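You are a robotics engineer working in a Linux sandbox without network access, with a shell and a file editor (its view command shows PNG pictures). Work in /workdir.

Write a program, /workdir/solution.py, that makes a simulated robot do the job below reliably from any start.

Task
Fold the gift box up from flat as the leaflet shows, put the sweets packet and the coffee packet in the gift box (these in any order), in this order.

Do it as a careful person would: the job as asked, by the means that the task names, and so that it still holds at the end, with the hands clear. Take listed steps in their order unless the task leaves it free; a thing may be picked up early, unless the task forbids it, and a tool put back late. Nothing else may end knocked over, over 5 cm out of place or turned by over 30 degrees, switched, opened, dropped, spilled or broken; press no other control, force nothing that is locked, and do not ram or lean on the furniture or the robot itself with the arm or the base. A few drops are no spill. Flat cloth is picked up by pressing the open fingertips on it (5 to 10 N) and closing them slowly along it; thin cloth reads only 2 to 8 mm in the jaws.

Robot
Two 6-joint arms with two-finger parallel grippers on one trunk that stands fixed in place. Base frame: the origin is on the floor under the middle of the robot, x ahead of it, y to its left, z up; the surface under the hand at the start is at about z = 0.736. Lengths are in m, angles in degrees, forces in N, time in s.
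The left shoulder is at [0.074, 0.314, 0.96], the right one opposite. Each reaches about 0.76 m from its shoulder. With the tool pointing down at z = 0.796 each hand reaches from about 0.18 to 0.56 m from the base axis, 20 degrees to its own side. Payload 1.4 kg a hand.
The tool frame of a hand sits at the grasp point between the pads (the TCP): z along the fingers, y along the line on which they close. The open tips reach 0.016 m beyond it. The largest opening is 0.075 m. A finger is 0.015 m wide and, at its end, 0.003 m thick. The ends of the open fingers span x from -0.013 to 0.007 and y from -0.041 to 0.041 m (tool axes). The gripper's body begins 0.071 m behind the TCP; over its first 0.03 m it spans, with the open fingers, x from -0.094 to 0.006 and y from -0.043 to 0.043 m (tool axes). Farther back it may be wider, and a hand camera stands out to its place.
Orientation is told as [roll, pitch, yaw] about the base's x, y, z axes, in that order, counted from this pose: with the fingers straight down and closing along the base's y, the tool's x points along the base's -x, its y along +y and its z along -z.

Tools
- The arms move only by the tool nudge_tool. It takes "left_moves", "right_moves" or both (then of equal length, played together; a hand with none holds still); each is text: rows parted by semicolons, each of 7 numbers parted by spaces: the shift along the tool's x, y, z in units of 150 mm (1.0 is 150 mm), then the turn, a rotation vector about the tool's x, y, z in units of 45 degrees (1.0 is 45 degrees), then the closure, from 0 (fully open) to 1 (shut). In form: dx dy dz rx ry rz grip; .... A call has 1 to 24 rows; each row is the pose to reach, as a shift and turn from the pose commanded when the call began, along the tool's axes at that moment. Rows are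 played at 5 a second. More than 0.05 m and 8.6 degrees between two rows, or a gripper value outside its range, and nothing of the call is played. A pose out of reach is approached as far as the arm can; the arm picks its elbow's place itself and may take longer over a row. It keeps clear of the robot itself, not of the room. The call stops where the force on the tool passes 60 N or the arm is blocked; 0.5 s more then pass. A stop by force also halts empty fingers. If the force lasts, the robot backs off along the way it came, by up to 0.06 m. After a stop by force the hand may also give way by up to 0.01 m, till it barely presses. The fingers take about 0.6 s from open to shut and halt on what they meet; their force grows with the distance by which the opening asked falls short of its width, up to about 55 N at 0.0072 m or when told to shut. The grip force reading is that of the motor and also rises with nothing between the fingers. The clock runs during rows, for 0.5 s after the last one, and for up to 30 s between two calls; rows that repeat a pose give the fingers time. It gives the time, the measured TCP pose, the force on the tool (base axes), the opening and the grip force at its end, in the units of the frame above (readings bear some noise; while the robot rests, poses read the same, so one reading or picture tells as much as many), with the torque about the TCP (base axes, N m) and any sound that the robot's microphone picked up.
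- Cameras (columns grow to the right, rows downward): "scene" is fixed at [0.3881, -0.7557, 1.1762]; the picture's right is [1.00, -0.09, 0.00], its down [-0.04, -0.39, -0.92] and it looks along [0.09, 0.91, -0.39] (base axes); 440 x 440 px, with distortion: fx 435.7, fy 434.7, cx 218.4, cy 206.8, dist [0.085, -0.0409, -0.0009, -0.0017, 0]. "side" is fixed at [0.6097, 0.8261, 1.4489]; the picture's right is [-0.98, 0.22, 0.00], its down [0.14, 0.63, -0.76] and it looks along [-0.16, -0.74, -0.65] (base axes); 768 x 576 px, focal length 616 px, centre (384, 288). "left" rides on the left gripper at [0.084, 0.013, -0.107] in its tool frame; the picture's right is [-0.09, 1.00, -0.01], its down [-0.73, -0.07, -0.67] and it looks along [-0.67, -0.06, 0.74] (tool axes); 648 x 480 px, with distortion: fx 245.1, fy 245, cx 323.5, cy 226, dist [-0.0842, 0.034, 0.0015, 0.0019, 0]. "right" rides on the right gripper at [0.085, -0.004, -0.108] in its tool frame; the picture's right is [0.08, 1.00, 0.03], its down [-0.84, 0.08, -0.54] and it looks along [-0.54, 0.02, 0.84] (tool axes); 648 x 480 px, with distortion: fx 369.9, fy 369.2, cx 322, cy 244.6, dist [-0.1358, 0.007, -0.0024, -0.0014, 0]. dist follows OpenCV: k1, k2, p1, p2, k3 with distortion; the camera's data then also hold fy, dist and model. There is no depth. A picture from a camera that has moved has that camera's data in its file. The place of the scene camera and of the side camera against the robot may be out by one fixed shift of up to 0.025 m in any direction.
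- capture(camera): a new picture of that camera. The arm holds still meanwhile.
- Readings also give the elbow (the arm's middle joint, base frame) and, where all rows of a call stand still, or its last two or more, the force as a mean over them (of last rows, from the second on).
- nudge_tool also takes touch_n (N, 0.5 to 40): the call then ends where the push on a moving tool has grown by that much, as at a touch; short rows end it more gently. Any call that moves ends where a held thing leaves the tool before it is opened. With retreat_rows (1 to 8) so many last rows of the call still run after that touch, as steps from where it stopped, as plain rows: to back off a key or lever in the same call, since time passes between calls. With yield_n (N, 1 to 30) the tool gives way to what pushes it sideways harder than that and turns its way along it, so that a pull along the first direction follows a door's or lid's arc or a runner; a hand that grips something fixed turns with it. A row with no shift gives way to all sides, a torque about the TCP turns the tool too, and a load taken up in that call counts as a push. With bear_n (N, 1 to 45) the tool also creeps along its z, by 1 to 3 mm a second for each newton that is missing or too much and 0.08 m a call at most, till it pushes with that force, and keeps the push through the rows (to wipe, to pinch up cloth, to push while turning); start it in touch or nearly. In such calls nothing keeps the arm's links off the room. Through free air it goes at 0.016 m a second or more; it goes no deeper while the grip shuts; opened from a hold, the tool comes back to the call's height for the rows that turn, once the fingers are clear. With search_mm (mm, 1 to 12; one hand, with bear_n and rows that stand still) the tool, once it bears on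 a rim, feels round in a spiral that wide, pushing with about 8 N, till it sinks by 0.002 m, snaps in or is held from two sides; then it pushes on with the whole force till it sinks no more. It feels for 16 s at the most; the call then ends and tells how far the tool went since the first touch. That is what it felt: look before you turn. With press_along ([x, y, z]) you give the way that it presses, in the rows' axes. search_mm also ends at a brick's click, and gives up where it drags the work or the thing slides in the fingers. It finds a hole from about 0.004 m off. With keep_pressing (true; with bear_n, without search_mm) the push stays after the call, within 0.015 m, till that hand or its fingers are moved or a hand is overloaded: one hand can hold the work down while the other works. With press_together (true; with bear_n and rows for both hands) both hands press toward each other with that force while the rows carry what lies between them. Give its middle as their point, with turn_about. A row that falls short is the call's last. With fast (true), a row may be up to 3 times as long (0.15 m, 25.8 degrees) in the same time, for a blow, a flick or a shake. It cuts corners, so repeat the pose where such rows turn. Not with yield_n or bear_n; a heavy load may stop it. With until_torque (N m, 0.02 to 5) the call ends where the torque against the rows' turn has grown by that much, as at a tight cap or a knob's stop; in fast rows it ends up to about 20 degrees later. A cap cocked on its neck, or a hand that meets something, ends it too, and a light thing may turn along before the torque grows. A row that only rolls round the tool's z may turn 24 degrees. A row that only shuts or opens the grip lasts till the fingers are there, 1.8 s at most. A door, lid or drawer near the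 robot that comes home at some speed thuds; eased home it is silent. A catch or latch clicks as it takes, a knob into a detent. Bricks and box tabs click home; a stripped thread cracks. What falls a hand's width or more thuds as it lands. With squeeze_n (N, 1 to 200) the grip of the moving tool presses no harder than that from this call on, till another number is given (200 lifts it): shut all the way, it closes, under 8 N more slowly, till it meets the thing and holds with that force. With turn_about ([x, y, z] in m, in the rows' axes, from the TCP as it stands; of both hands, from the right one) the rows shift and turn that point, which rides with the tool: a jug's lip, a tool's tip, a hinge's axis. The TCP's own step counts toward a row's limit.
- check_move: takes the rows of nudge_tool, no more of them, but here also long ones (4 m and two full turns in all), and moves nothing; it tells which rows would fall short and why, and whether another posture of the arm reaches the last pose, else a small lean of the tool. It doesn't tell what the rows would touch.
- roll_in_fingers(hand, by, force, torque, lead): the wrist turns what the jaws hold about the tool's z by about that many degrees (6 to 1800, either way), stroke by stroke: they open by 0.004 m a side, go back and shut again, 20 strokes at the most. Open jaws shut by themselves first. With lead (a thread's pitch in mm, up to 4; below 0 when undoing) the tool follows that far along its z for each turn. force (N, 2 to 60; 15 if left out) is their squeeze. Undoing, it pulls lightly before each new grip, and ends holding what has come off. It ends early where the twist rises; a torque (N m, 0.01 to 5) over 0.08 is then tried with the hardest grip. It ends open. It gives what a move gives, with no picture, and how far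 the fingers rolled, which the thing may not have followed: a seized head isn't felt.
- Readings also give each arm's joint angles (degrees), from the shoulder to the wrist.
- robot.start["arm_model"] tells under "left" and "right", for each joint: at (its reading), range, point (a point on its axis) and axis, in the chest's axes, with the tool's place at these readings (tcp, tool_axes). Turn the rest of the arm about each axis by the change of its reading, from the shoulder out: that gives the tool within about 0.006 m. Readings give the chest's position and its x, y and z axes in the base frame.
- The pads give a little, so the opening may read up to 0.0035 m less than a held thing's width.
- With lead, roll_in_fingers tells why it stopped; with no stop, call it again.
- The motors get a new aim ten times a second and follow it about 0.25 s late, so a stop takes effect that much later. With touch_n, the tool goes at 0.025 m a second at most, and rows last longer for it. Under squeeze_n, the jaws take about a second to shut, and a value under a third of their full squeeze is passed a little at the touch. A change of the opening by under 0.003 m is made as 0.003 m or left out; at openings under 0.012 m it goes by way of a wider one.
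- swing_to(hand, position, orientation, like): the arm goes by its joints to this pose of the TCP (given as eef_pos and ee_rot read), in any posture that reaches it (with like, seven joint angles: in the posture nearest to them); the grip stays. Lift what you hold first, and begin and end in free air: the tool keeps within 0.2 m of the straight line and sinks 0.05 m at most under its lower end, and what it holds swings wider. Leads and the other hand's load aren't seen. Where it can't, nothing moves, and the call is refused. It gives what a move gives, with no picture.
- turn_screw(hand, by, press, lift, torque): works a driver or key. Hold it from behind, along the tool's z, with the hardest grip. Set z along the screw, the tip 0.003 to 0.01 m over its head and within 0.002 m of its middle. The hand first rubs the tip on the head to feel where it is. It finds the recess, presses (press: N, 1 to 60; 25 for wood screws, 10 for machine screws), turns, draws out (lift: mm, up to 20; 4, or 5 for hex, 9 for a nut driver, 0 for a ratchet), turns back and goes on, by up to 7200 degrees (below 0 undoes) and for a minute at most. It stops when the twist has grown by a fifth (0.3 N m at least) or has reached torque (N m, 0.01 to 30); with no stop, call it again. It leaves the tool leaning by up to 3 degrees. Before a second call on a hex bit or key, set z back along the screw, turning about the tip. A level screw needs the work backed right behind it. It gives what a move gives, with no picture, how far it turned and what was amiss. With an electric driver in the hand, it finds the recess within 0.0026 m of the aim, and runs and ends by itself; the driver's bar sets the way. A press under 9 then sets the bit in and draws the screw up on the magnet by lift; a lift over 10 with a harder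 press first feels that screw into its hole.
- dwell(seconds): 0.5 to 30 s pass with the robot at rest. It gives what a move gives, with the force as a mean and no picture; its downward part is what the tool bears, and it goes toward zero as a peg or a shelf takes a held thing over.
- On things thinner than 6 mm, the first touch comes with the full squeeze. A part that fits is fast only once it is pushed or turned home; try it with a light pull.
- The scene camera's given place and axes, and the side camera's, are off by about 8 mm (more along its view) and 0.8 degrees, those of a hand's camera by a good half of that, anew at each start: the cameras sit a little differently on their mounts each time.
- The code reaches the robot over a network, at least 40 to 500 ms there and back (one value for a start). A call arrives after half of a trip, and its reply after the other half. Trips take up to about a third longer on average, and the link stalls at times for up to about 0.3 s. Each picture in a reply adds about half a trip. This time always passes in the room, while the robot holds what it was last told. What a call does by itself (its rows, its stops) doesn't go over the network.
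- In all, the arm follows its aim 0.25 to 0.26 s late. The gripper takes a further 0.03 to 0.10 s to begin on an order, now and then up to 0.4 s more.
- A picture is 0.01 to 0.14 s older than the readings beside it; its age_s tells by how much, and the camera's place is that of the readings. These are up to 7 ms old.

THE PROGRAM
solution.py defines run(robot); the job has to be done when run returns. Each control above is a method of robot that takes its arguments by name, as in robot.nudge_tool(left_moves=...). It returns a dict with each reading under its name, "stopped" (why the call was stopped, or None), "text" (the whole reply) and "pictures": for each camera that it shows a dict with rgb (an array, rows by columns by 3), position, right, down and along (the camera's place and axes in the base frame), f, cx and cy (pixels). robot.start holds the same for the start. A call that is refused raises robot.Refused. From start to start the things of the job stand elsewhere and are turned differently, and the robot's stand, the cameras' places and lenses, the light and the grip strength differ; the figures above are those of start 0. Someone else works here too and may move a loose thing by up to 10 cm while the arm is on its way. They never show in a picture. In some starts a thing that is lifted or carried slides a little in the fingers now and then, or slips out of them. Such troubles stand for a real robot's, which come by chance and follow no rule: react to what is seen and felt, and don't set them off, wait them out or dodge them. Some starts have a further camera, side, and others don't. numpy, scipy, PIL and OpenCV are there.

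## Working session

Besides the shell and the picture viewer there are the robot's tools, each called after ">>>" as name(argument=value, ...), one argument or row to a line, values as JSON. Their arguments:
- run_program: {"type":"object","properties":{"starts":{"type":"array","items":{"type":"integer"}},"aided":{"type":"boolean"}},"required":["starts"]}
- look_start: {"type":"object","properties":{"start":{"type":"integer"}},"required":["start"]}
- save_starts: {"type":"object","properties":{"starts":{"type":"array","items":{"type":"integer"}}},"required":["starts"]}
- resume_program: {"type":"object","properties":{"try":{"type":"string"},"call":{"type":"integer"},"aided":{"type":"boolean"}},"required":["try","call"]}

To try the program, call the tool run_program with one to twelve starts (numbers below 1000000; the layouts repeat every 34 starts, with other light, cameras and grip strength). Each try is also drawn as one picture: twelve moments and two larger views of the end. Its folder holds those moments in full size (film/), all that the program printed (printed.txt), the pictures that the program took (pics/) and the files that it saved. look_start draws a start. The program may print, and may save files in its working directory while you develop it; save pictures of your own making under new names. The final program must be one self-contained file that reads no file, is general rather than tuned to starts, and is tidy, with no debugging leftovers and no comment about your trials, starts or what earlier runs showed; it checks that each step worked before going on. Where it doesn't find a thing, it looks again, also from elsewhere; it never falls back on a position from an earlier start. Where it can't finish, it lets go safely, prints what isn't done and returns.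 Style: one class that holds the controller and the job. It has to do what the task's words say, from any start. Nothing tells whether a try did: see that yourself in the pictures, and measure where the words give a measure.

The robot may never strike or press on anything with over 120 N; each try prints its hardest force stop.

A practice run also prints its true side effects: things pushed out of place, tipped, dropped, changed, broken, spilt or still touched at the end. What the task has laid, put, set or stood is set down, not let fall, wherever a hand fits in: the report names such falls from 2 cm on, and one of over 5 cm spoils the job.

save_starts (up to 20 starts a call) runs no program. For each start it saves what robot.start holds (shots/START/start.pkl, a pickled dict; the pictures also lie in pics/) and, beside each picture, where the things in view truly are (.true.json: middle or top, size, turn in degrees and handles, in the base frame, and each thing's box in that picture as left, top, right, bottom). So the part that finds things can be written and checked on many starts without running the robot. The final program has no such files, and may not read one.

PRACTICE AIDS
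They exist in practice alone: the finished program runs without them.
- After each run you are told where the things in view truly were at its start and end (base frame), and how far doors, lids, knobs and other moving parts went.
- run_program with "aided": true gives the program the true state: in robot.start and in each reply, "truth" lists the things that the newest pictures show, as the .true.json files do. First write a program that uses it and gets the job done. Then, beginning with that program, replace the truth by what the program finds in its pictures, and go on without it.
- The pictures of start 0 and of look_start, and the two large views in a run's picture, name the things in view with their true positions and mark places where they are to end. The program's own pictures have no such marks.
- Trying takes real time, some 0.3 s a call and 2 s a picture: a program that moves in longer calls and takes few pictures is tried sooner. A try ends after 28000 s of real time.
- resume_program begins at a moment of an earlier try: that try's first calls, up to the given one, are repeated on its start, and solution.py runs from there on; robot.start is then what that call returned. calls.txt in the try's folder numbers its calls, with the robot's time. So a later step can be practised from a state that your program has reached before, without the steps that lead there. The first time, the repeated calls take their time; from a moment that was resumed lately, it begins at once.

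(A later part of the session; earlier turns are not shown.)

>>> run_program(
  starts=[246,247,248,249,250,251,252,253,254,255],
)

```text
start 246: the program ran to its end; ended at 1086 s after 593 calls; force stops 0; side effects: none; picture: runs/165_start246/film.png
truly, at the start (base frame, m): gift box middle [0.424, -0.102, 0.74], turned -98.0 degrees; sweets packet middle [0.518, 0.249, 0.753], turned 151.0 degrees; gift box inside top [0.428, -0.103, 0.741], turned -98.0 degrees; coffee packet middle [0.533, -0.456, 0.754], turned 104.0 degrees; gift box right inner wall middle [0.395, -0.302, 0.74], turned to 0.0 degrees (shut 90.0, open 0.0); gift box right wall top middle [0.399, -0.27, 0.74], turned to 0.0 degrees (shut 90.0, open 0.0); gift box right front ear middle [0.311, -0.221, 0.74], turned to 0.0 degrees (shut 90.0, open 0.0); gift box right outer wall middle [0.404, -0.238, 0.74], turned to 0.0 degrees (shut 90.0, open 0.0); gift box left inner wall middle [0.454, 0.097, 0.74], turned to 0.0 degrees (shut 90.0, open 0.0); gift box left front ear middle [0.351, 0.045, 0.74], turned to 0.0 degrees (shut 90.0, open 0.0); gift box left wall top middle [0.45, 0.066, 0.74], turned to 0.0 degrees (shut 90.0, open 0.0)
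truly, at the end (base frame, m): gift box middle [0.394, -0.007, 0.74], turned -91.0 degrees; sweets packet middle [0.389, 0.042, 0.756], turned 180.0 degrees; gift box inside top [0.398, -0.007, 0.741], turned -91.0 degrees; coffee packet middle [0.395, -0.052, 0.757], turned 180.0 degrees; gift box right wall top middle [0.392, -0.112, 0.798], turned to 91.2 degrees (shut 90.0, open 0.0); gift box left wall top middle [0.395, 0.098, 0.798], turned to 94.0 degrees (shut 90.0, open 0.0); gift box right outer wall middle [0.392, -0.115, 0.769], turned to 89.5 degrees (shut 90.0, open 0.0); gift box right inner wall middle [0.392, -0.108, 0.769], turned to 88.1 degrees (shut 90.0, open 0.0); gift box left outer wall middle [0.395, 0.102, 0.769], turned to 89.5 degrees (shut 90.0, open 0.0); gift box right back ear middle [0.429, -0.112, 0.768], turned to 89.6 degrees (shut 90.0, open 0.0); gift box right front ear middle [0.355, -0.111, 0.768], turned to 89.6 degrees (shut 90.0, open 0.0); gift box left inner wall middle [0.395, 0.095, 0.769], turned to 85.3 degrees (shut 90.0, open 0.0); gift box left front ear middle [0.358, 0.099, 0.768], turned to 89.6 degrees (shut 90.0, open 0.0); gift box left back ear middle [0.432, 0.098, 0.768], turned to 89.6 degrees (shut 90.0, open 0.0); gift box front wall middle [0.327, -0.006, 0.769], turned to 89.4 degrees (shut 90.0, open 0.0); gift box back wall middle [0.461, -0.008, 0.769], turned to 89.1 degrees (shut 90.0, open 0.0)
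truly, parts that move: gift box right inner wall turns from 90 (shut) to 0 (open) degrees: 0 at the start, 0 to 109.5 on the way, 88.1 at the end; gift box right wall top turns from 90 (shut) to 0 (open) degrees: 0 at the start, 0 to 98 on the way, 91.2 at the end; gift box right front ear turns from 90 (shut) to 0 (open) degrees: 0 at the start, -28.9 to 148.4 on the way, 89.6 at the end; gift box right outer wall turns from 90 (shut) to 0 (open) degrees: 0 at the start, 0 to 90.5 on the way, 89.5 at the end; gift box left inner wall turns from 90 (shut) to 0 (open) degrees: 0 at the start, 0 to 101 on the way, 85.3 at the end; gift box left front ear turns from 90 (shut) to 0 (open) degrees: 0 at the start, -28.9 to 143.7 on the way, 89.6 at the end; gift box left wall top turns from 90 (shut) to 0 (open) degrees: 0 at the start, 0 to 98.4 on the way, 94 at the end; gift box left outer wall turns from 90 (shut) to 0 (open) degrees: 0 at the start, 0 to 90.4 on the way, 89.5 at the end
The box is folded and both packets are in it.

start 247: the program ran to its end; ended at 1623 s after 940 calls; force stops 0; side effects: none; picture: runs/165_start247/film.png
truly, at the start (base frame, m): gift box middle [0.44, -0.061, 0.736], turned 133.0 degrees; sweets packet middle [0.23, 0.28, 0.75], turned -165.0 degrees; gift box inside top [0.438, -0.063, 0.737], turned 133.0 degrees; coffee packet middle [0.448, -0.308, 0.751], turned 111.0 degrees; gift box right wall top middle [0.325, 0.064, 0.736], turned to 0.0 degrees (shut 90.0, open 0.0); gift box right inner wall middle [0.303, 0.087, 0.736], turned to 0.0 degrees (shut 90.0, open 0.0); gift box right outer wall middle [0.347, 0.04, 0.736], turned to 0.0 degrees (shut 90.0, open 0.0); gift box right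 front ear middle [0.418, 0.102, 0.736], turned to 0.0 degrees (shut 90.0, open 0.0); gift box right back ear middle [0.28, -0.026, 0.736], turned to 0.0 degrees (shut 90.0, open 0.0); gift box front wall middle [0.511, 0.005, 0.736], turned to 0.0 degrees (shut 90.0, open 0.0); gift box back wall middle [0.37, -0.126, 0.736], turned to 0.0 degrees (shut 90.0, open 0.0); gift box left outer wall middle [0.534, -0.161, 0.736], turned to 0.0 degrees (shut 90.0, open 0.0); gift box left front ear middle [0.601, -0.095, 0.736], turned to 0.0 degrees (shut 90.0, open 0.0); gift box left back ear middle [0.463, -0.223, 0.736], turned to 0.0 degrees (shut 90.0, open 0.0); gift box left wall top middle [0.556, -0.185, 0.736], turned to 0.0 degrees (shut 90.0, open 0.0); gift box left inner wall middle [0.578, -0.208, 0.736], turned to 0.0 degrees (shut 90.0, open 0.0)
truly, at the end (base frame, m): gift box middle [0.374, 0.001, 0.736], turned 89.0 degrees; sweets packet middle [0.371, 0.049, 0.752], turned 180.0 degrees; gift box inside top [0.37, 0.001, 0.737], turned 89.0 degrees; coffee packet middle [0.372, -0.046, 0.754], turned 180.0 degrees; gift box left wall top middle [0.373, -0.104, 0.794], turned to 91.2 degrees (shut 90.0, open 0.0); gift box right wall top middle [0.376, 0.106, 0.794], turned to 88.9 degrees (shut 90.0, open 0.0); gift box left outer wall middle [0.373, -0.108, 0.765], turned to 89.5 degrees (shut 90.0, open 0.0); gift box right outer wall middle [0.376, 0.109, 0.765], turned to 89.5 degrees (shut 90.0, open 0.0); gift box left inner wall middle [0.373, -0.101, 0.765], turned to 88.1 degrees (shut 90.0, open 0.0); gift box left front ear middle [0.41, -0.105, 0.764], turned to 89.6 degrees (shut 90.0, open 0.0); gift box right inner wall middle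 [0.375, 0.102, 0.765], turned to 90.4 degrees (shut 90.0, open 0.0); gift box left back ear middle [0.336, -0.104, 0.764], turned to 89.6 degrees (shut 90.0, open 0.0); gift box right back ear middle [0.339, 0.106, 0.764], turned to 89.6 degrees (shut 90.0, open 0.0); gift box right front ear middle [0.413, 0.106, 0.764], turned to 89.6 degrees (shut 90.0, open 0.0); gift box front wall middle [0.441, 0.0, 0.765], turned to 89.3 degrees (shut 90.0, open 0.0); gift box back wall middle [0.308, 0.002, 0.765], turned to 89.4 degrees (shut 90.0, open 0.0)
truly, parts that move: gift box right wall top turns from 90 (shut) to 0 (open) degrees: 0 at the start, 0 to 98.3 on the way, 88.9 at the end; gift box right inner wall turns from 90 (shut) to 0 (open) degrees: 0 at the start, 0 to 108.3 on the way, 90.4 at the end; gift box right outer wall turns from 90 (shut) to 0 (open) degrees: 0 at the start, 0 to 90.4 on the way, 89.5 at the end; gift box right front ear turns from 90 (shut) to 0 (open) degrees: 0 at the start, 0 to 163.6 on the way, 89.6 at the end; gift box right back ear turns from 90 (shut) to 0 (open) degrees: 0 at the start, -34.9 to 145.2 on the way, 89.6 at the end; gift box front wall turns from 90 (shut) to 0 (open) degrees: 0 at the start, 0 to 113.1 on the way, 89.3 at the end; gift box back wall turns from 90 (shut) to 0 (open) degrees: 0 at the start, 0 to 150.6 on the way, 89.4 at the end; gift box left outer wall turns from 90 (shut) to 0 (open) degrees: 0 at the start, 0 to 90.4 on the way, 89.5 at the end
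Setback with packing the packets: the sweets packet has slipped out
The box is folded and both packets are in it.

start 248: the program ran to its end; ended at 937 s after 588 calls; force stops 0; side effects: none; picture: runs/165_start248/film.png
truly, at the start (base frame, m): gift box middle [0.431, -0.025, 0.747], turned -32.0 degrees; sweets packet middle [0.373, 0.372, 0.761], turned 62.0 degrees; gift box inside top [0.433, -0.021, 0.749], turned -32.0 degrees; coffee packet middle [0.383, -0.257, 0.762], turned 35.0 degrees; gift box front wall middle [0.38, -0.105, 0.747], turned to 0.0 degrees (shut 90.0, open 0.0); gift box left back ear middle [0.368, 0.127, 0.747], turned to 0.0 degrees (shut 90.0, open 0.0); gift box left front ear middle [0.267, -0.032, 0.747], turned to 0.0 degrees (shut 90.0, open 0.0); gift box left inner wall middle [0.261, 0.084, 0.747], turned to 0.0 degrees (shut 90.0, open 0.0); gift box left wall top middle [0.288, 0.067, 0.747], turned to 0.0 degrees (shut 90.0, open 0.0); gift box left outer wall middle [0.315, 0.049, 0.747], turned to 0.0 degrees (shut 90.0, open 0.0); gift box right front ear middle [0.494, -0.176, 0.747], turned to 0.0 degrees (shut 90.0, open 0.0); gift box back wall middle [0.483, 0.056, 0.747], turned to 0.0 degrees (shut 90.0, open 0.0); gift box right outer wall middle [0.547, -0.098, 0.747], turned to 0.0 degrees (shut 90.0, open 0.0); gift box right wall top middle [0.575, -0.116, 0.747], turned to 0.0 degrees (shut 90.0, open 0.0); gift box right inner wall middle [0.601, -0.133, 0.747], turned to 0.0 degrees (shut 90.0, open 0.0); gift box right back ear middle [0.596, -0.017, 0.747], turned to 0.0 degrees (shut 90.0, open 0.0)
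truly, at the end (base frame, m): gift box middle [0.389, 0.004, 0.747], turned -89.0 degrees; sweets packet middle [0.382, 0.051, 0.764], turned 1.0 degrees; gift box inside top [0.393, 0.004, 0.749], turned -89.0 degrees; coffee packet middle [0.383, -0.044, 0.765], turned 1.0 degrees; gift box right wall top middle [0.391, -0.102, 0.805], turned to 89.9 degrees (shut 90.0, open 0.0); gift box left wall top middle [0.387, 0.109, 0.806], turned to 83.6 degrees (shut 90.0, open 0.0); gift box right outer wall middle [0.391, -0.105, 0.776], turned to 89.5 degrees (shut 90.0, open 0.0); gift box right inner wall middle [0.39, -0.098, 0.777], turned to 89.4 degrees (shut 90.0, open 0.0); gift box left outer wall middle [0.387, 0.112, 0.776], turned to 89.5 degrees (shut 90.0, open 0.0); gift box right front ear middle [0.354, -0.102, 0.775], turned to 89.6 degrees (shut 90.0, open 0.0); gift box right back ear middle [0.428, -0.101, 0.775], turned to 89.6 degrees (shut 90.0, open 0.0); gift box left inner wall middle [0.387, 0.105, 0.777], turned to 95.6 degrees (shut 90.0, open 0.0); gift box left back ear middle [0.424, 0.109, 0.775], turned to 89.6 degrees (shut 90.0, open 0.0); gift box left front ear middle [0.35, 0.108, 0.775], turned to 89.6 degrees (shut 90.0, open 0.0); gift box front wall middle [0.322, 0.002, 0.776], turned to 89.4 degrees (shut 90.0, open 0.0); gift box back wall middle [0.455, 0.005, 0.776], turned to 89.1 degrees (shut 90.0, open 0.0)
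truly, parts that move: gift box front wall turns from 90 (shut) to 0 (open) degrees: 0 at the start, 0 to 148.8 on the way, 89.4 at the end; gift box left back ear turns from 90 (shut) to 0 (open) degrees: 0 at the start, 0 to 160.9 on the way, 89.6 at the end; gift box left front ear turns from 90 (shut) to 0 (open) degrees: 0 at the start, -27.9 to 148.5 on the way, 89.6 at the end; gift box left inner wall turns from 90 (shut) to 0 (open) degrees: 0 at the start, 0 to 108.9 on the way, 95.6 at the end; gift box left wall top turns from 90 (shut) to 0 (open) degrees: 0 at the start, 0 to 98.2 on the way, 83.6 at the end; gift box left outer wall turns from 90 (shut) to 0 (open) degrees: 0 at the start, 0 to 90.4 on the way, 89.5 at the end; gift box right front ear turns from 90 (shut) to 0 (open) degrees: 0 at the start, -27.9 to 148.5 on the way, 89.6 at the end; gift box back wall turns from 90 (shut) to 0 (open) degrees: 0 at the start, 0 to 113.1 on the way, 89.1 at the end
The box is folded and both packets are in it.

start 249: the program ran to its end; ended at 829 s after 531 calls; force stops 0; side effects: none; picture: runs/165_start249/film.png
truly, at the start (base frame, m): gift box middle [0.369, -0.134, 0.736], turned 64.0 degrees; sweets packet middle [0.308, 0.24, 0.75], turned -121.0 degrees; gift box inside top [0.365, -0.132, 0.737], turned 64.0 degrees; coffee packet middle [0.34, -0.505, 0.752], turned 122.0 degrees; gift box left outer wall middle [0.307, -0.257, 0.736], turned to 0.0 degrees (shut 90.0, open 0.0); gift box left wall top middle [0.293, -0.286, 0.736], turned to 0.0 degrees (shut 90.0, open 0.0); gift box left inner wall middle [0.279, -0.315, 0.736], turned to 0.0 degrees (shut 90.0, open 0.0); gift box left back ear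 middle [0.224, -0.213, 0.736], turned to 0.0 degrees (shut 90.0, open 0.0); gift box left front ear middle [0.393, -0.297, 0.736], turned to 0.0 degrees (shut 90.0, open 0.0); gift box back wall middle [0.283, -0.092, 0.736], turned to 0.0 degrees (shut 90.0, open 0.0); gift box front wall middle [0.454, -0.177, 0.736], turned to 0.0 degrees (shut 90.0, open 0.0); gift box right outer wall middle [0.43, -0.011, 0.736], turned to 0.0 degrees (shut 90.0, open 0.0); gift box right back ear middle [0.344, 0.028, 0.736], turned to 0.0 degrees (shut 90.0, open 0.0); gift box right front ear middle [0.513, -0.055, 0.736], turned to 0.0 degrees (shut 90.0, open 0.0); gift box right wall top middle [0.444, 0.018, 0.736], turned to 0.0 degrees (shut 90.0, open 0.0); gift box right inner wall middle [0.458, 0.047, 0.736], turned to 0.0 degrees (shut 90.0, open 0.0)
truly, at the end (base frame, m): gift box middle [0.391, -0.008, 0.736], turned 89.0 degrees; sweets packet middle [0.39, 0.038, 0.753], turned 179.0 degrees; coffee packet middle [0.384, -0.054, 0.755], turned 179.0 degrees; gift box left wall top middle [0.389, -0.113, 0.794], turned to 88.6 degrees (shut 90.0, open 0.0); gift box right wall top middle [0.392, 0.097, 0.794], turned to 90.4 degrees (shut 90.0, open 0.0); gift box left outer wall middle [0.389, -0.116, 0.765], turned to 89.5 degrees (shut 90.0, open 0.0); gift box left inner wall middle [0.39, -0.109, 0.765], turned to 90.7 degrees (shut 90.0, open 0.0); gift box right outer wall middle [0.392, 0.101, 0.765], turned to 89.5 degrees (shut 90.0, open 0.0); gift box left front ear middle [0.427, -0.114, 0.764], turned to 89.6 degrees (shut 90.0, open 0.0); gift box left back ear middle [0.352, -0.113, 0.764], turned to 89.6 degrees (shut 90.0, open 0.0);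 gift box right inner wall middle [0.392, 0.093, 0.765], turned to 88.9 degrees (shut 90.0, open 0.0); gift box right back ear middle [0.355, 0.098, 0.764], turned to 89.6 degrees (shut 90.0, open 0.0); gift box right front ear middle [0.429, 0.097, 0.764], turned to 89.6 degrees (shut 90.0, open 0.0); gift box front wall middle [0.458, -0.009, 0.765], turned to 89.2 degrees (shut 90.0, open 0.0); gift box back wall middle [0.324, -0.007, 0.765], turned to 89.4 degrees (shut 90.0, open 0.0); leaflet middle [0.759, -0.143, 0.867], turned -77.0 degrees
truly, parts that move: gift box left outer wall turns from 90 (shut) to 0 (open) degrees: 0 at the start, 0 to 90.6 on the way, 89.5 at the end; gift box left wall top turns from 90 (shut) to 0 (open) degrees: 0 at the start, 0 to 99.2 on the way, 88.6 at the end; gift box left inner wall turns from 90 (shut) to 0 (open) degrees: 0 at the start, 0 to 108.9 on the way, 90.7 at the end; gift box left back ear turns from 90 (shut) to 0 (open) degrees: 0 at the start, -34.5 to 143.3 on the way, 89.6 at the end; gift box left front ear turns from 90 (shut) to 0 (open) degrees: 0 at the start, 0 to 163.6 on the way, 89.6 at the end; gift box back wall turns from 90 (shut) to 0 (open) degrees: 0 at the start, 0 to 150.4 on the way, 89.4 at the end; gift box front wall turns from 90 (shut) to 0 (open) degrees: 0 at the start, 0 to 113.6 on the way, 89.2 at the end; gift box right outer wall turns from 90 (shut) to 0 (open) degrees: 0 at the start, 0 to 90.4 on the way, 89.5 at the end
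The box is folded and both packets are in it.

start 250: the program ran to its end; ended at 915 s after 602 calls; force stops 0; side effects: none; picture: runs/165_start250/film.png
truly, at the start (base frame, m): gift box middle [0.429, -0.135, 0.736], turned -115.0 degrees; sweets packet middle [0.39, 0.258, 0.748], turned -81.0 degrees; gift box inside top [0.432, -0.137, 0.737], turned -115.0 degrees; coffee packet middle [0.4, -0.447, 0.753], turned -7.0 degrees; gift box right outer wall middle [0.37, -0.259, 0.736], turned to 0.0 degrees (shut 90.0, open 0.0); gift box right wall top middle [0.356, -0.288, 0.736], turned to 0.0 degrees (shut 90.0, open 0.0); gift box right inner wall middle [0.342, -0.317, 0.736], turned to 0.0 degrees (shut 90.0, open 0.0); gift box right back ear middle [0.456, -0.297, 0.736], turned to 0.0 degrees (shut 90.0, open 0.0); gift box right front ear middle [0.286, -0.216, 0.736], turned to 0.0 degrees (shut 90.0, open 0.0); gift box left front ear middle [0.401, 0.027, 0.736], turned to 0.0 degrees (shut 90.0, open 0.0); gift box back wall middle [0.515, -0.176, 0.736], turned to 0.0 degrees (shut 90.0, open 0.0); gift box front wall middle [0.342, -0.094, 0.736], turned to 0.0 degrees (shut 90.0, open 0.0); gift box left outer wall middle [0.488, -0.011, 0.736], turned to 0.0 degrees (shut 90.0, open 0.0); gift box left wall top middle [0.502, 0.018, 0.736], turned to 0.0 degrees (shut 90.0, open 0.0); gift box left inner wall middle [0.515, 0.047, 0.736], turned to 0.0 degrees (shut 90.0, open 0.0); gift box left back ear middle [0.572, -0.054, 0.736], turned to 0.0 degrees (shut 90.0, open 0.0)
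truly, at the end (base frame, m): gift box middle [0.393, -0.006, 0.736], turned -90.0 degrees; sweets packet middle [0.389, 0.039, 0.751], turned 0.0 degrees; gift box inside top [0.397, -0.006, 0.737], turned -90.0 degrees; coffee packet middle [0.386, -0.054, 0.755], turned 0.0 degrees; gift box right wall top middle [0.393, -0.112, 0.794], turned to 92.4 degrees (shut 90.0, open 0.0); gift box left wall top middle [0.393, 0.099, 0.794], turned to 89.7 degrees (shut 90.0, open 0.0); gift box right outer wall middle [0.393, -0.115, 0.765], turned to 89.5 degrees (shut 90.0, open 0.0); gift box right inner wall middle [0.393, -0.108, 0.765], turned to 86.9 degrees (shut 90.0, open 0.0); gift box left outer wall middle [0.393, 0.102, 0.765], turned to 89.5 degrees (shut 90.0, open 0.0); gift box right back ear middle [0.43, -0.112, 0.764], turned to 89.6 degrees (shut 90.0, open 0.0); gift box right front ear middle [0.356, -0.111, 0.764], turned to 89.6 degrees (shut 90.0, open 0.0); gift box left inner wall middle [0.393, 0.095, 0.765], turned to 89.6 degrees (shut 90.0, open 0.0); gift box left back ear middle [0.43, 0.099, 0.764], turned to 89.6 degrees (shut 90.0, open 0.0); gift box left front ear middle [0.356, 0.099, 0.764], turned to 89.6 degrees (shut 90.0, open 0.0); gift box back wall middle [0.46, -0.006, 0.765], turned to 89.3 degrees (shut 90.0, open 0.0); gift box front wall middle [0.326, -0.006, 0.765], turned to 89.4 degrees (shut 90.0, open 0.0)
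truly, parts that move: gift box right outer wall turns from 90 (shut) to 0 (open) degrees: 0 at the start, 0 to 90.4 on the way, 89.5 at the end; gift box right wall top turns from 90 (shut) to 0 (open) degrees: 0 at the start, 0 to 98.8 on the way, 92.4 at the end; gift box right inner wall turns from 90 (shut) to 0 (open) degrees: 0 at the start, 0 to 110.2 on the way, 86.9 at the end; gift box right back ear turns from 90 (shut) to 0 (open) degrees: 0 at the start, -0.1 to 155.4 on the way, 89.6 at the end; gift box right front ear turns from 90 (shut) to 0 (open) degrees: 0 at the start, -35.9 to 146.4 on the way, 89.6 at the end; gift box left front ear turns from 90 (shut) to 0 (open) degrees: 0 at the start, -35.9 to 143.3 on the way, 89.6 at the end; gift box back wall turns from 90 (shut) to 0 (open) degrees: 0 at the start, 0 to 113.4 on the way, 89.3 at the end; gift box front wall turns from 90 (shut) to 0 (open) degrees: 0 at the start, 0 to 150.6 on the way, 89.4 at the end
The box is folded and both packets are in it.

start 251: the program ran to its end; ended at 1240 s after 744 calls; force stops 0; side effects: none; picture: runs/165_start251/film.png
truly, at the start (base frame, m): gift box middle [0.413, 0.05, 0.75], turned -40.0 degrees; sweets packet middle [0.377, 0.351, 0.765], turned -178.0 degrees; gift box inside top [0.416, 0.053, 0.752], turned -40.0 degrees; coffee packet middle [0.428, -0.286, 0.767], turned 20.0 degrees; gift box left back ear middle [0.372, 0.209, 0.75], turned to 0.0 degrees (shut 90.0, open 0.0); gift box front wall middle [0.351, -0.023, 0.75], turned to 0.0 degrees (shut 90.0, open 0.0); gift box left outer wall middle [0.309, 0.139, 0.75], turned to 0.0 degrees (shut 90.0, open 0.0); gift box left wall top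 middle [0.284, 0.16, 0.75], turned to 0.0 degrees (shut 90.0, open 0.0); gift box left inner wall middle [0.26, 0.181, 0.75], turned to 0.0 degrees (shut 90.0, open 0.0); gift box right front ear middle [0.455, -0.109, 0.75], turned to 0.0 degrees (shut 90.0, open 0.0); gift box back wall middle [0.475, 0.123, 0.75], turned to 0.0 degrees (shut 90.0, open 0.0); gift box left front ear middle [0.25, 0.066, 0.75], turned to 0.0 degrees (shut 90.0, open 0.0); gift box right outer wall middle [0.518, -0.039, 0.75], turned to 0.0 degrees (shut 90.0, open 0.0); gift box right wall top middle [0.543, -0.06, 0.75], turned to 0.0 degrees (shut 90.0, open 0.0); gift box right inner wall middle [0.567, -0.081, 0.75], turned to 0.0 degrees (shut 90.0, open 0.0); gift box right back ear middle [0.577, 0.035, 0.75], turned to 0.0 degrees (shut 90.0, open 0.0)
truly, at the end (base frame, m): gift box middle [0.38, -0.007, 0.75], turned -91.0 degrees; sweets packet middle [0.375, 0.04, 0.768], turned 179.0 degrees; gift box inside top [0.384, -0.007, 0.752], turned -91.0 degrees; coffee packet middle [0.372, -0.051, 0.77], turned -1.0 degrees; gift box left wall top middle [0.382, 0.098, 0.808], turned to 86.9 degrees (shut 90.0, open 0.0); gift box right wall top middle [0.378, -0.112, 0.808], turned to 91.0 degrees (shut 90.0, open 0.0); gift box left outer wall middle [0.383, 0.102, 0.779], turned to 89.5 degrees (shut 90.0, open 0.0); gift box right outer wall middle [0.378, -0.115, 0.779], turned to 89.5 degrees (shut 90.0, open 0.0); gift box left inner wall middle [0.382, 0.095, 0.78], turned to 92.4 degrees (shut 90.0, open 0.0); gift box right inner wall middle [0.378, -0.108, 0.78], turned to 88.3 degrees (shut 90.0, open 0.0); gift box left back ear middle [0.42, 0.097, 0.778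], turned to 89.6 degrees (shut 90.0, open 0.0); gift box left front ear middle [0.345, 0.099, 0.778], turned to 89.6 degrees (shut 90.0, open 0.0); gift box right back ear middle [0.415, -0.113, 0.778], turned to 89.6 degrees (shut 90.0, open 0.0); gift box right front ear middle [0.341, -0.111, 0.778], turned to 89.6 degrees (shut 90.0, open 0.0); gift box back wall middle [0.447, -0.008, 0.779], turned to 89.2 degrees (shut 90.0, open 0.0); gift box front wall middle [0.313, -0.005, 0.779], turned to 89.4 degrees (shut 90.0, open 0.0)
truly, parts that move: gift box left back ear turns from 90 (shut) to 0 (open) degrees: 0 at the start, 0 to 162.1 on the way, 89.6 at the end; gift box front wall turns from 90 (shut) to 0 (open) degrees: 0 at the start, 0 to 148.6 on the way, 89.4 at the end; gift box left outer wall turns from 90 (shut) to 0 (open) degrees: 0 at the start, -0.1 to 90.5 on the way, 89.5 at the end; gift box left wall top turns from 90 (shut) to 0 (open) degrees: 0 at the start, 0 to 98.9 on the way, 86.9 at the end; gift box left inner wall turns from 90 (shut) to 0 (open) degrees: 0 at the start, 0 to 109.9 on the way, 92.4 at the end; gift box right front ear turns from 90 (shut) to 0 (open) degrees: 0 at the start, -27.9 to 149.6 on the way, 89.6 at the end; gift box back wall turns from 90 (shut) to 0 (open) degrees: 0 at the start, 0 to 113.4 on the way, 89.2 at the end; gift box left front ear turns from 90 (shut) to 0 (open) degrees: 0 at the start, -27.9 to 139.9 on the way, 89.6 at the end
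The box is folded and both packets are in it.

start 252: the program ran to its end; ended at 1038 s after 589 calls; force stops 2, the hardest at 60 N; side effects: none; picture: runs/165_start252/film.png
truly, at the start (base frame, m): gift box middle [0.437, 0.045, 0.75], turned -106.0 degrees; sweets packet middle [0.256, 0.36, 0.763], turned -143.0 degrees; gift box inside top [0.441, 0.044, 0.752], turned -106.0 degrees; coffee packet middle [0.495, -0.343, 0.766], turned -29.0 degrees; gift box left front ear middle [0.383, 0.201, 0.75], turned to 0.0 degrees (shut 90.0, open 0.0); gift box front wall middle [0.345, 0.071, 0.75], turned to 0.0 degrees (shut 90.0, open 0.0); gift box left outer wall middle [0.474, 0.178, 0.75], turned to 0.0 degrees (shut 90.0, open 0.0); gift box left wall top middle [0.483, 0.209, 0.75], turned to 0.0 degrees (shut 90.0, open 0.0); gift box left inner wall middle [0.492, 0.24, 0.75], turned to 0.0 degrees (shut 90.0, open 0.0); gift box left back ear middle [0.564, 0.15, 0.75], turned to 0.0 degrees (shut 90.0, open 0.0); gift box right front ear middle [0.31, -0.059, 0.75], turned to 0.0 degrees (shut 90.0, open 0.0); gift box back wall middle [0.529, 0.02, 0.75], turned to 0.0 degrees (shut 90.0, open 0.0); gift box right outer wall middle [0.4, -0.087, 0.75], turned to 0.0 degrees (shut 90.0, open 0.0); gift box right inner wall middle [0.383, -0.149, 0.75], turned to 0.0 degrees (shut 90.0, open 0.0); gift box right wall top middle [0.391, -0.118, 0.75], turned to 0.0 degrees (shut 90.0, open 0.0); gift box right back ear middle [0.492, -0.11, 0.75], turned to 0.0 degrees (shut 90.0, open 0.0)
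truly, at the end (base frame, m): gift box middle [0.407, 0.055, 0.75], turned -107.0 degrees; sweets packet middle [0.256, 0.36, 0.763], turned -143.0 degrees; gift box inside top [0.411, 0.054, 0.752], turned -107.0 degrees; coffee packet middle [0.45, -0.365, 0.766], turned 1.0 degrees; gift box right inner wall middle [0.35, -0.138, 0.75], turned to -0.0 degrees (shut 90.0, open 0.0); gift box right wall top middle [0.359, -0.107, 0.75], turned to -0.0 degrees (shut 90.0, open 0.0); gift box left front ear middle [0.355, 0.211, 0.751], turned to 0.7 degrees (shut 90.0, open 0.0); gift box left inner wall middle [0.465, 0.249, 0.75], turned to 0.0 degrees (shut 90.0, open 0.0); gift box left wall top middle [0.456, 0.218, 0.75], turned to 0.0 degrees (shut 90.0, open 0.0); gift box right back ear middle [0.459, -0.1, 0.75], turned to 0.1 degrees (shut 90.0, open 0.0); gift box right outer wall middle [0.368, -0.076, 0.75], turned to 0.1 degrees (shut 90.0, open 0.0); gift box left outer wall middle [0.446, 0.187, 0.75], turned to 0.1 degrees (shut 90.0, open 0.0); gift box right front ear middle [0.279, -0.047, 0.751], turned to 0.9 degrees (shut 90.0, open 0.0); gift box left back ear middle [0.536, 0.158, 0.751], turned to 0.4 degrees (shut 90.0, open 0.0); gift box front wall middle [0.316, 0.083, 0.75], turned to 0.3 degrees (shut 90.0, open 0.0); gift box back wall middle [0.499, 0.028, 0.75], turned to 0.1 degrees (shut 90.0, open 0.0)
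truly, parts that move: gift box left front ear turns from 90 (shut) to 0 (open) degrees: 0 at the start, 0 to 0.8 on the way, 0.7 at the end; gift box front wall turns from 90 (shut) to 0 (open) degrees: 0 at the start, 0 to 8.4 on the way, 0.3 at the end; gift box left outer wall turns from 90 (shut) to 0 (open) degrees: 0 at the start, 0 to 0.3 on the way, 0.1 at the end; gift box left wall top turns from 90 (shut) to 0 (open) degrees: 0 at the start, 0 to 0.1 on the way, 0 at the end; gift box left inner wall turns from 90 (shut) to 0 (open) degrees: 0 at the start, 0 to 0 on the way, 0 at the end; gift box left back ear turns from 90 (shut) to 0 (open) degrees: 0 at the start, 0 to 0.9 on the way, 0.4 at the end; gift box right front ear turns from 90 (shut) to 0 (open) degrees: 0 at the start, 0 to 1.1 on the way, 0.9 at the end; gift box back wall turns from 90 (shut) to 0 (open) degrees: 0 at the start, -0.1 to 7.1 on the way, 0.1 at the end
Setback with raising the long walls: stopped in row 6 (right hand): the force on the tool passed its limit at 60 N (the readings are from after the stop); the commanded pose is now the measured one
Setback with raising the long walls: stopped in row 3 (right hand): the force on the tool passed its limit at 60 N (the readings are from after the stop); the commanded pose is now the measured one
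Stopped: raising the long walls did not succeed. Not done: raise walls, fold ears, fold ends, pack packets

start 253: the program ran to its end; ended at 938 s after 636 calls; force stops 0; side effects: none; picture: runs/165_start253/film.png
truly, at the start (base frame, m): gift box middle [0.338, -0.063, 0.747], turned 111.0 degrees; sweets packet middle [0.514, 0.316, 0.76], turned -108.0 degrees; gift box inside top [0.334, -0.065, 0.748], turned 111.0 degrees; coffee packet middle [0.379, -0.345, 0.761], turned -175.0 degrees; gift box left outer wall middle [0.387, -0.192, 0.747], turned to 0.0 degrees (shut 90.0, open 0.0); gift box left wall top middle [0.398, -0.222, 0.747], turned to 0.0 degrees (shut 90.0, open 0.0); gift box left inner wall middle [0.409, -0.252, 0.747], turned to 0.0 degrees (shut 90.0, open 0.0); gift box left back ear middle [0.298, -0.223, 0.747], turned to 0.0 degrees (shut 90.0, open 0.0); gift box left front ear middle [0.474, -0.156, 0.747], turned to 0.0 degrees (shut 90.0, open 0.0); gift box right wall top middle [0.278, 0.095, 0.747], turned to 0.0 degrees (shut 90.0, open 0.0); gift box right inner wall middle [0.266, 0.125, 0.747], turned to 0.0 degrees (shut 90.0, open 0.0); gift box right outer wall middle [0.289, 0.065, 0.747], turned to 0.0 degrees (shut 90.0, open 0.0); gift box right front ear middle [0.378, 0.096, 0.747], turned to 0.0 degrees (shut 90.0, open 0.0); gift box back wall middle [0.248, -0.097, 0.747], turned to 0.0 degrees (shut 90.0, open 0.0); gift box front wall middle [0.427, -0.029, 0.747], turned to 0.0 degrees (shut 90.0, open 0.0); gift box right back ear middle [0.202, 0.029, 0.747], turned to 0.0 degrees (shut 90.0, open 0.0)
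truly, at the end (base frame, m): gift box middle [0.38, -0.001, 0.747], turned 90.0 degrees; sweets packet middle [0.38, 0.044, 0.763], turned 179.0 degrees; gift box inside top [0.376, -0.001, 0.748], turned 90.0 degrees; coffee packet middle [0.378, -0.048, 0.764], turned -180.0 degrees; gift box left wall top middle [0.379, -0.107, 0.804], turned to 92.6 degrees (shut 90.0, open 0.0); gift box right wall top middle [0.381, 0.104, 0.804], turned to 92.9 degrees (shut 90.0, open 0.0); gift box left outer wall middle [0.379, -0.11, 0.776], turned to 89.5 degrees (shut 90.0, open 0.0); gift box right outer wall middle [0.381, 0.107, 0.776], turned to 89.5 degrees (shut 90.0, open 0.0); gift box left inner wall middle [0.379, -0.103, 0.776], turned to 86.6 degrees (shut 90.0, open 0.0); gift box left front ear middle [0.417, -0.107, 0.775], turned to 89.6 degrees (shut 90.0, open 0.0); gift box left back ear middle [0.342, -0.106, 0.775], turned to 89.6 degrees (shut 90.0, open 0.0); gift box right inner wall middle [0.381, 0.1, 0.776], turned to 86.4 degrees (shut 90.0, open 0.0); gift box right front ear middle [0.418, 0.104, 0.775], turned to 89.6 degrees (shut 90.0, open 0.0); gift box right back ear middle [0.344, 0.104, 0.775], turned to 89.6 degrees (shut 90.0, open 0.0); gift box front wall middle [0.447, -0.002, 0.776], turned to 89.1 degrees (shut 90.0, open 0.0); gift box back wall middle [0.313, -0.001, 0.776], turned to 89.4 degrees (shut 90.0, open 0.0)
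truly, parts that move: gift box left outer wall turns from 90 (shut) to 0 (open) degrees: 0 at the start, 0 to 90.4 on the way, 89.5 at the end; gift box left wall top turns from 90 (shut) to 0 (open) degrees: 0 at the start, 0 to 98.4 on the way, 92.6 at the end; gift box left inner wall turns from 90 (shut) to 0 (open) degrees: 0 at the start, 0 to 102.1 on the way, 86.6 at the end; gift box left back ear turns from 90 (shut) to 0 (open) degrees: 0 at the start, -55.8 to 150.1 on the way, 89.6 at the end; gift box left front ear turns from 90 (shut) to 0 (open) degrees: 0 at the start, 0 to 156.6 on the way, 89.6 at the end; gift box right wall top turns from 90 (shut) to 0 (open) degrees: 0 at the start, 0 to 98.3 on the way, 92.9 at the end; gift box right inner wall turns from 90 (shut) to 0 (open) degrees: 0 at the start, 0 to 109.3 on the way, 86.4 at the end; gift box right outer wall turns from 90 (shut) to 0 (open) degrees: 0 at the start, 0 to 90.4 on the way, 89.5 at the end
The box is folded and both packets are in it.

start 254: the program ran to its end; ended at 768 s after 530 calls; force stops 0; side effects: none; picture: runs/165_start254/film.png
truly, at the start (base frame, m): gift box middle [0.425, -0.129, 0.738], turned -72.0 degrees; sweets packet middle [0.455, 0.266, 0.752], turned -27.0 degrees; gift box inside top [0.428, -0.128, 0.739], turned -72.0 degrees; coffee packet middle [0.431, -0.465, 0.754], turned 40.0 degrees; gift box left inner wall middle [0.361, 0.062, 0.738], turned to 0.0 degrees (shut 90.0, open 0.0); gift box left wall top middle [0.371, 0.032, 0.738], turned to 0.0 degrees (shut 90.0, open 0.0); gift box left outer wall middle [0.381, 0.002, 0.738], turned to 0.0 degrees (shut 90.0, open 0.0); gift box left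 front ear middle [0.293, -0.031, 0.738], turned to 0.0 degrees (shut 90.0, open 0.0); gift box front wall middle [0.334, -0.159, 0.738], turned to 0.0 degrees (shut 90.0, open 0.0); gift box left back ear middle [0.472, 0.029, 0.738], turned to 0.0 degrees (shut 90.0, open 0.0); gift box right front ear middle [0.378, -0.286, 0.738], turned to 0.0 degrees (shut 90.0, open 0.0); gift box right outer wall middle [0.468, -0.259, 0.738], turned to 0.0 degrees (shut 90.0, open 0.0); gift box right wall top middle [0.478, -0.29, 0.738], turned to 0.0 degrees (shut 90.0, open 0.0); gift box right inner wall middle [0.488, -0.32, 0.738], turned to 0.0 degrees (shut 90.0, open 0.0); gift box back wall middle [0.515, -0.099, 0.738], turned to 0.0 degrees (shut 90.0, open 0.0); gift box right back ear middle [0.557, -0.227, 0.738], turned to 0.0 degrees (shut 90.0, open 0.0)
truly, at the end (base frame, m): gift box middle [0.382, -0.006, 0.737], turned -91.0 degrees; sweets packet middle [0.387, 0.041, 0.754], turned 0.0 degrees; gift box inside top [0.386, -0.006, 0.739], turned -91.0 degrees; coffee packet middle [0.372, -0.053, 0.756], turned -4.0 degrees; gift box right wall top middle [0.38, -0.112, 0.796], turned to 89.1 degrees (shut 90.0, open 0.0); gift box left wall top middle [0.384, 0.099, 0.796], turned to 89.7 degrees (shut 90.0, open 0.0); gift box right outer wall middle [0.38, -0.115, 0.767], turned to 89.5 degrees (shut 90.0, open 0.0); gift box left outer wall middle [0.384, 0.102, 0.767], turned to 89.5 degrees (shut 90.0, open 0.0); gift box right inner wall middle [0.38, -0.108, 0.767], turned to 90.2 degrees (shut 90.0, open 0.0); gift box right front ear middle [0.343, -0.111, 0.766], turned to 89.6 degrees (shut 90.0, open 0.0); gift box left inner wall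 middle [0.384, 0.095, 0.767], turned to 89.6 degrees (shut 90.0, open 0.0); gift box right back ear middle [0.417, -0.112, 0.766], turned to 89.6 degrees (shut 90.0, open 0.0); gift box left back ear middle [0.421, 0.098, 0.766], turned to 89.6 degrees (shut 90.0, open 0.0); gift box left front ear middle [0.347, 0.099, 0.766], turned to 89.6 degrees (shut 90.0, open 0.0); gift box front wall middle [0.315, -0.005, 0.767], turned to 89.5 degrees (shut 90.0, open 0.0); gift box back wall middle [0.449, -0.008, 0.767], turned to 89.3 degrees (shut 90.0, open 0.0)
truly, parts that move: gift box left inner wall turns from 90 (shut) to 0 (open) degrees: 0 at the start, 0 to 108 on the way, 89.6 at the end; gift box left wall top turns from 90 (shut) to 0 (open) degrees: 0 at the start, 0 to 99.6 on the way, 89.7 at the end; gift box left outer wall turns from 90 (shut) to 0 (open) degrees: 0 at the start, 0 to 90.4 on the way, 89.5 at the end; gift box left front ear turns from 90 (shut) to 0 (open) degrees: 0 at the start, -13.8 to 143.7 on the way, 89.6 at the end; gift box front wall turns from 90 (shut) to 0 (open) degrees: 0 at the start, 0 to 144.3 on the way, 89.5 at the end; gift box left back ear turns from 90 (shut) to 0 (open) degrees: 0 at the start, 0 to 153.3 on the way, 89.6 at the end; gift box right front ear turns from 90 (shut) to 0 (open) degrees: 0 at the start, -13.8 to 150.8 on the way, 89.6 at the end; gift box right outer wall turns from 90 (shut) to 0 (open) degrees: 0 at the start, 0 to 90.4 on the way, 89.5 at the end
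The box is folded and both packets are in it.

start 255: the program ran to its end; ended at 1409 s after 810 calls; force stops 0; side effects: none; picture: runs/165_start255/film.png
truly, at the start (base frame, m): gift box middle [0.496, 0.061, 0.732], turned 125.0 degrees; sweets packet middle [0.575, 0.279, 0.746], turned -89.0 degrees; gift box inside top [0.492, 0.059, 0.733], turned 125.0 degrees; coffee packet middle [0.529, -0.42, 0.747], turned 41.0 degrees; gift box right inner wall middle [0.379, 0.226, 0.732], turned to 0.0 degrees (shut 90.0, open 0.0); gift box right wall top middle [0.398, 0.2, 0.732], turned to 0.0 degrees (shut 90.0, open 0.0); gift box right outer wall middle [0.416, 0.173, 0.732], turned to 0.0 degrees (shut 90.0, open 0.0); gift box right front ear middle [0.495, 0.225, 0.732], turned to 0.0 degrees (shut 90.0, open 0.0); gift box right back ear middle [0.341, 0.116, 0.732], turned to 0.0 degrees (shut 90.0, open 0.0)
truly, at the end (base frame, m): gift box middle [0.392, -0.001, 0.732], turned 89.0 degrees; sweets packet middle [0.387, 0.046, 0.749], turned -1.0 degrees; coffee packet middle [0.388, -0.046, 0.75], turned -1.0 degrees; gift box left wall top middle [0.39, -0.106, 0.79], turned to 89.0 degrees (shut 90.0, open 0.0); gift box right wall top middle [0.394, 0.104, 0.79], turned to 88.0 degrees (shut 90.0, open 0.0); gift box left outer wall middle [0.39, -0.109, 0.761], turned to 89.5 degrees (shut 90.0, open 0.0); gift box left inner wall middle [0.39, -0.102, 0.762], turned to 90.3 degrees (shut 90.0, open 0.0); gift box left front ear middle [0.427, -0.107, 0.76], turned to 89.6 degrees (shut 90.0, open 0.0); gift box right outer wall middle [0.394, 0.108, 0.761], turned to 89.5 degrees (shut 90.0, open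 0.0); gift box left back ear middle [0.353, -0.105, 0.76], turned to 89.6 degrees (shut 90.0, open 0.0); gift box right inner wall middle [0.394, 0.101, 0.762], turned to 91.3 degrees (shut 90.0, open 0.0); gift box right back ear middle [0.357, 0.105, 0.76], turned to 89.6 degrees (shut 90.0, open 0.0); gift box right front ear middle [0.431, 0.103, 0.76], turned to 89.6 degrees (shut 90.0, open 0.0); gift box front wall middle [0.459, -0.002, 0.761], turned to 89.2 degrees (shut 90.0, open 0.0); gift box back wall middle [0.325, 0.001, 0.761], turned to 89.4 degrees (shut 90.0, open 0.0)
truly, parts that move: gift box right inner wall turns from 90 (shut) to 0 (open) degrees: 0 at the start, 0 to 106.6 on the way, 91.3 at the end; gift box right wall top turns from 90 (shut) to 0 (open) degrees: 0 at the start, 0 to 99 on the way, 88 at the end; gift box right outer wall turns from 90 (shut) to 0 (open) degrees: 0 at the start, 0 to 90.4 on the way, 89.5 at the end; gift box right front ear turns from 90 (shut) to 0 (open) degrees: 0 at the start, 0 to 156.6 on the way, 89.6 at the end; gift box right back ear turns from 90 (shut) to 0 (open) degrees: 0 at the start, -40.8 to 145.5 on the way, 89.6 at the end; gift box back wall turns from 90 (shut) to 0 (open) degrees: 0 at the start, 0 to 152.1 on the way, 89.4 at the end; gift box left back ear turns from 90 (shut) to 0 (open) degrees: 0 at the start, -40.8 to 147.6 on the way, 89.6 at the end; gift box left outer wall turns from 90 (shut) to 0 (open) degrees: 0 at the start, -0.1 to 90.4 on the way, 89.5 at the end
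The box is folded and both packets are in it.
```

View /workdir/runs/165_start252/film.png

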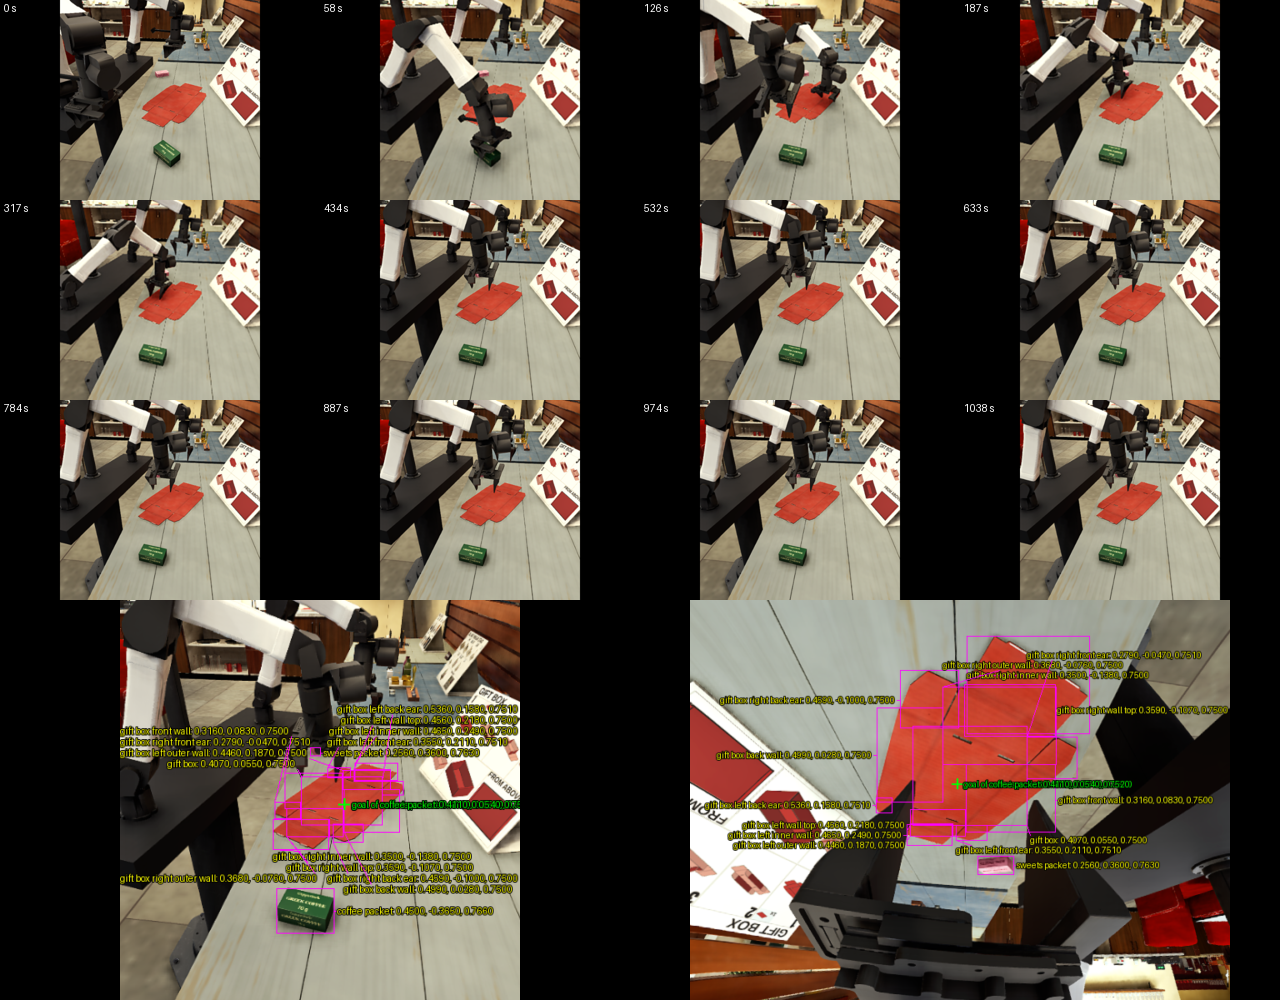

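```bash
cd /workdir; wc -l src/*.py; ls runs/165_start252 runs/165_start252/pics | head -80; head -c 1500 runs/165_start252/calls.txt; grep -n "def " solution.py | wc -l
```

```text
  249 src/a_base.py
  283 src/b_arms.py
  336 src/c_sight.py
  360 src/d_setup.py
  364 src/e_fold.py
   91 src/f_job.py
 1683 total
runs/165_start252:
calls.txt
film
film.png
pics
printed.txt
solution.py

runs/165_start252/pics:
000_left.json
000_left.png
000_right.json
000_right.png
000_scene.json
000_scene.png
000_side.json
000_side.png
005_scene.json
005_scene.png
006_side.json
006_side.png
007_left.json
007_left.png
008_right.json
008_right.png
010_scene.json
010_scene.png
011_side.json
011_side.png
012_left.json
012_left.png
013_right.json
013_right.png
015_scene.json
015_scene.png
016_side.json
016_side.png
017_left.json
017_left.png
018_right.json
018_right.png
020_scene.json
020_scene.png
021_side.json
021_side.png
022_left.json
022_left.png
023_right.json
023_right.png
025_scene.json
025_scene.png
026_side.json
026_side.png
027_left.json
027_left.png
028_right.json
028_right.png
034_right.json
034_right.png
085_right.json
085_right.png
088_scene.json
088_scene.png
089_side.json
089_side.png
090_left.json
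090_left.png
091_right.json
091_right.png
101_scene.json
101_scene.png
102_side.json
102_side.png
103_left.json
103_left.png
104_right.json
104_right.png
123_scene.json
123_scene.png
124_side.json
1 0.8 s swing_to
2 1.7 s swing_to
3 6.0 s nudge_tool
4 6.1 s capture
5 6.3 s capture
6 6.5 s capture
7 6.8 s capture
8 10.3 s nudge_tool
9 10.5 s capture
10 10.7 s capture
11 10.9 s capture
12 11.2 s capture
13 14.5 s nudge_tool
14 14.6 s capture
15 14.8 s capture
16 15.1 s capture
17 15.3 s capture
18 18.8 s nudge_tool
19 18.9 s capture
20 19.1 s capture
21 19.4 s capture
22 19.6 s capture
23 22.1 s nudge_tool
24 22.3 s capture
25 22.5 s capture
26 22.7 s capture
27 22.9 s capture
28 28.4 s nudge_tool
29 32.5 s nudge_tool
30 34.4 s nudge_tool
31 34.5 s capture
32 36.6 s nudge_tool
33 37.5 s nudge_tool
34 39.2 s nudge_tool
35 40.2 s nudge_tool
36 41.4 s nudge_tool
37 42.7 s nudge_tool
38 43.9 s nudge_tool
39 45.2 s nudge_tool
40 46.4 s nudge_tool
41 47.7 s nudge_tool
42 48.9 s nudge_tool
43 50.2 s nudge_tool
44 51.4 s nudge_tool
45 52.6 s nudge_tool
46 54.4 s nudge_tool
47 55.9 s nudge_tool
48 57.1 s nudge_tool
49 58.4 s nudge_tool
50 59.6 s nudge_tool
51 60.9 s nudge_tool
52 62.1 s nudge_tool
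53 63.4 s nudge_tool
54 64.6 s nudge_tool
55 65.8 s nudge_tool
56 67.1 s nudge_tool
57 68.6 s nudge_tool
58 69.8 s nudge_tool
59 71.0 s nudge_tool
60 72.3 s nudge_tool
61 73.6 s nudge_tool
62 74.8 s nudge_tool
63 76.8 s nudge_tool
64 78.0 s nudge_tool
65 79.2 s nudge_tool
66 80.5 s nudge_tool
67 81.8 s nudge_tool
68 84.0 s nudge_tool
69 85.5 s nudge_tool
70 86.7 s nudge_tool
71 88.2 s nudge_tool
72 89.4 s nudge_tool
73 89.6 s capture
74 93.8 s nudge_tool
75 94.0 s capture
76 94.2 s capt172
```

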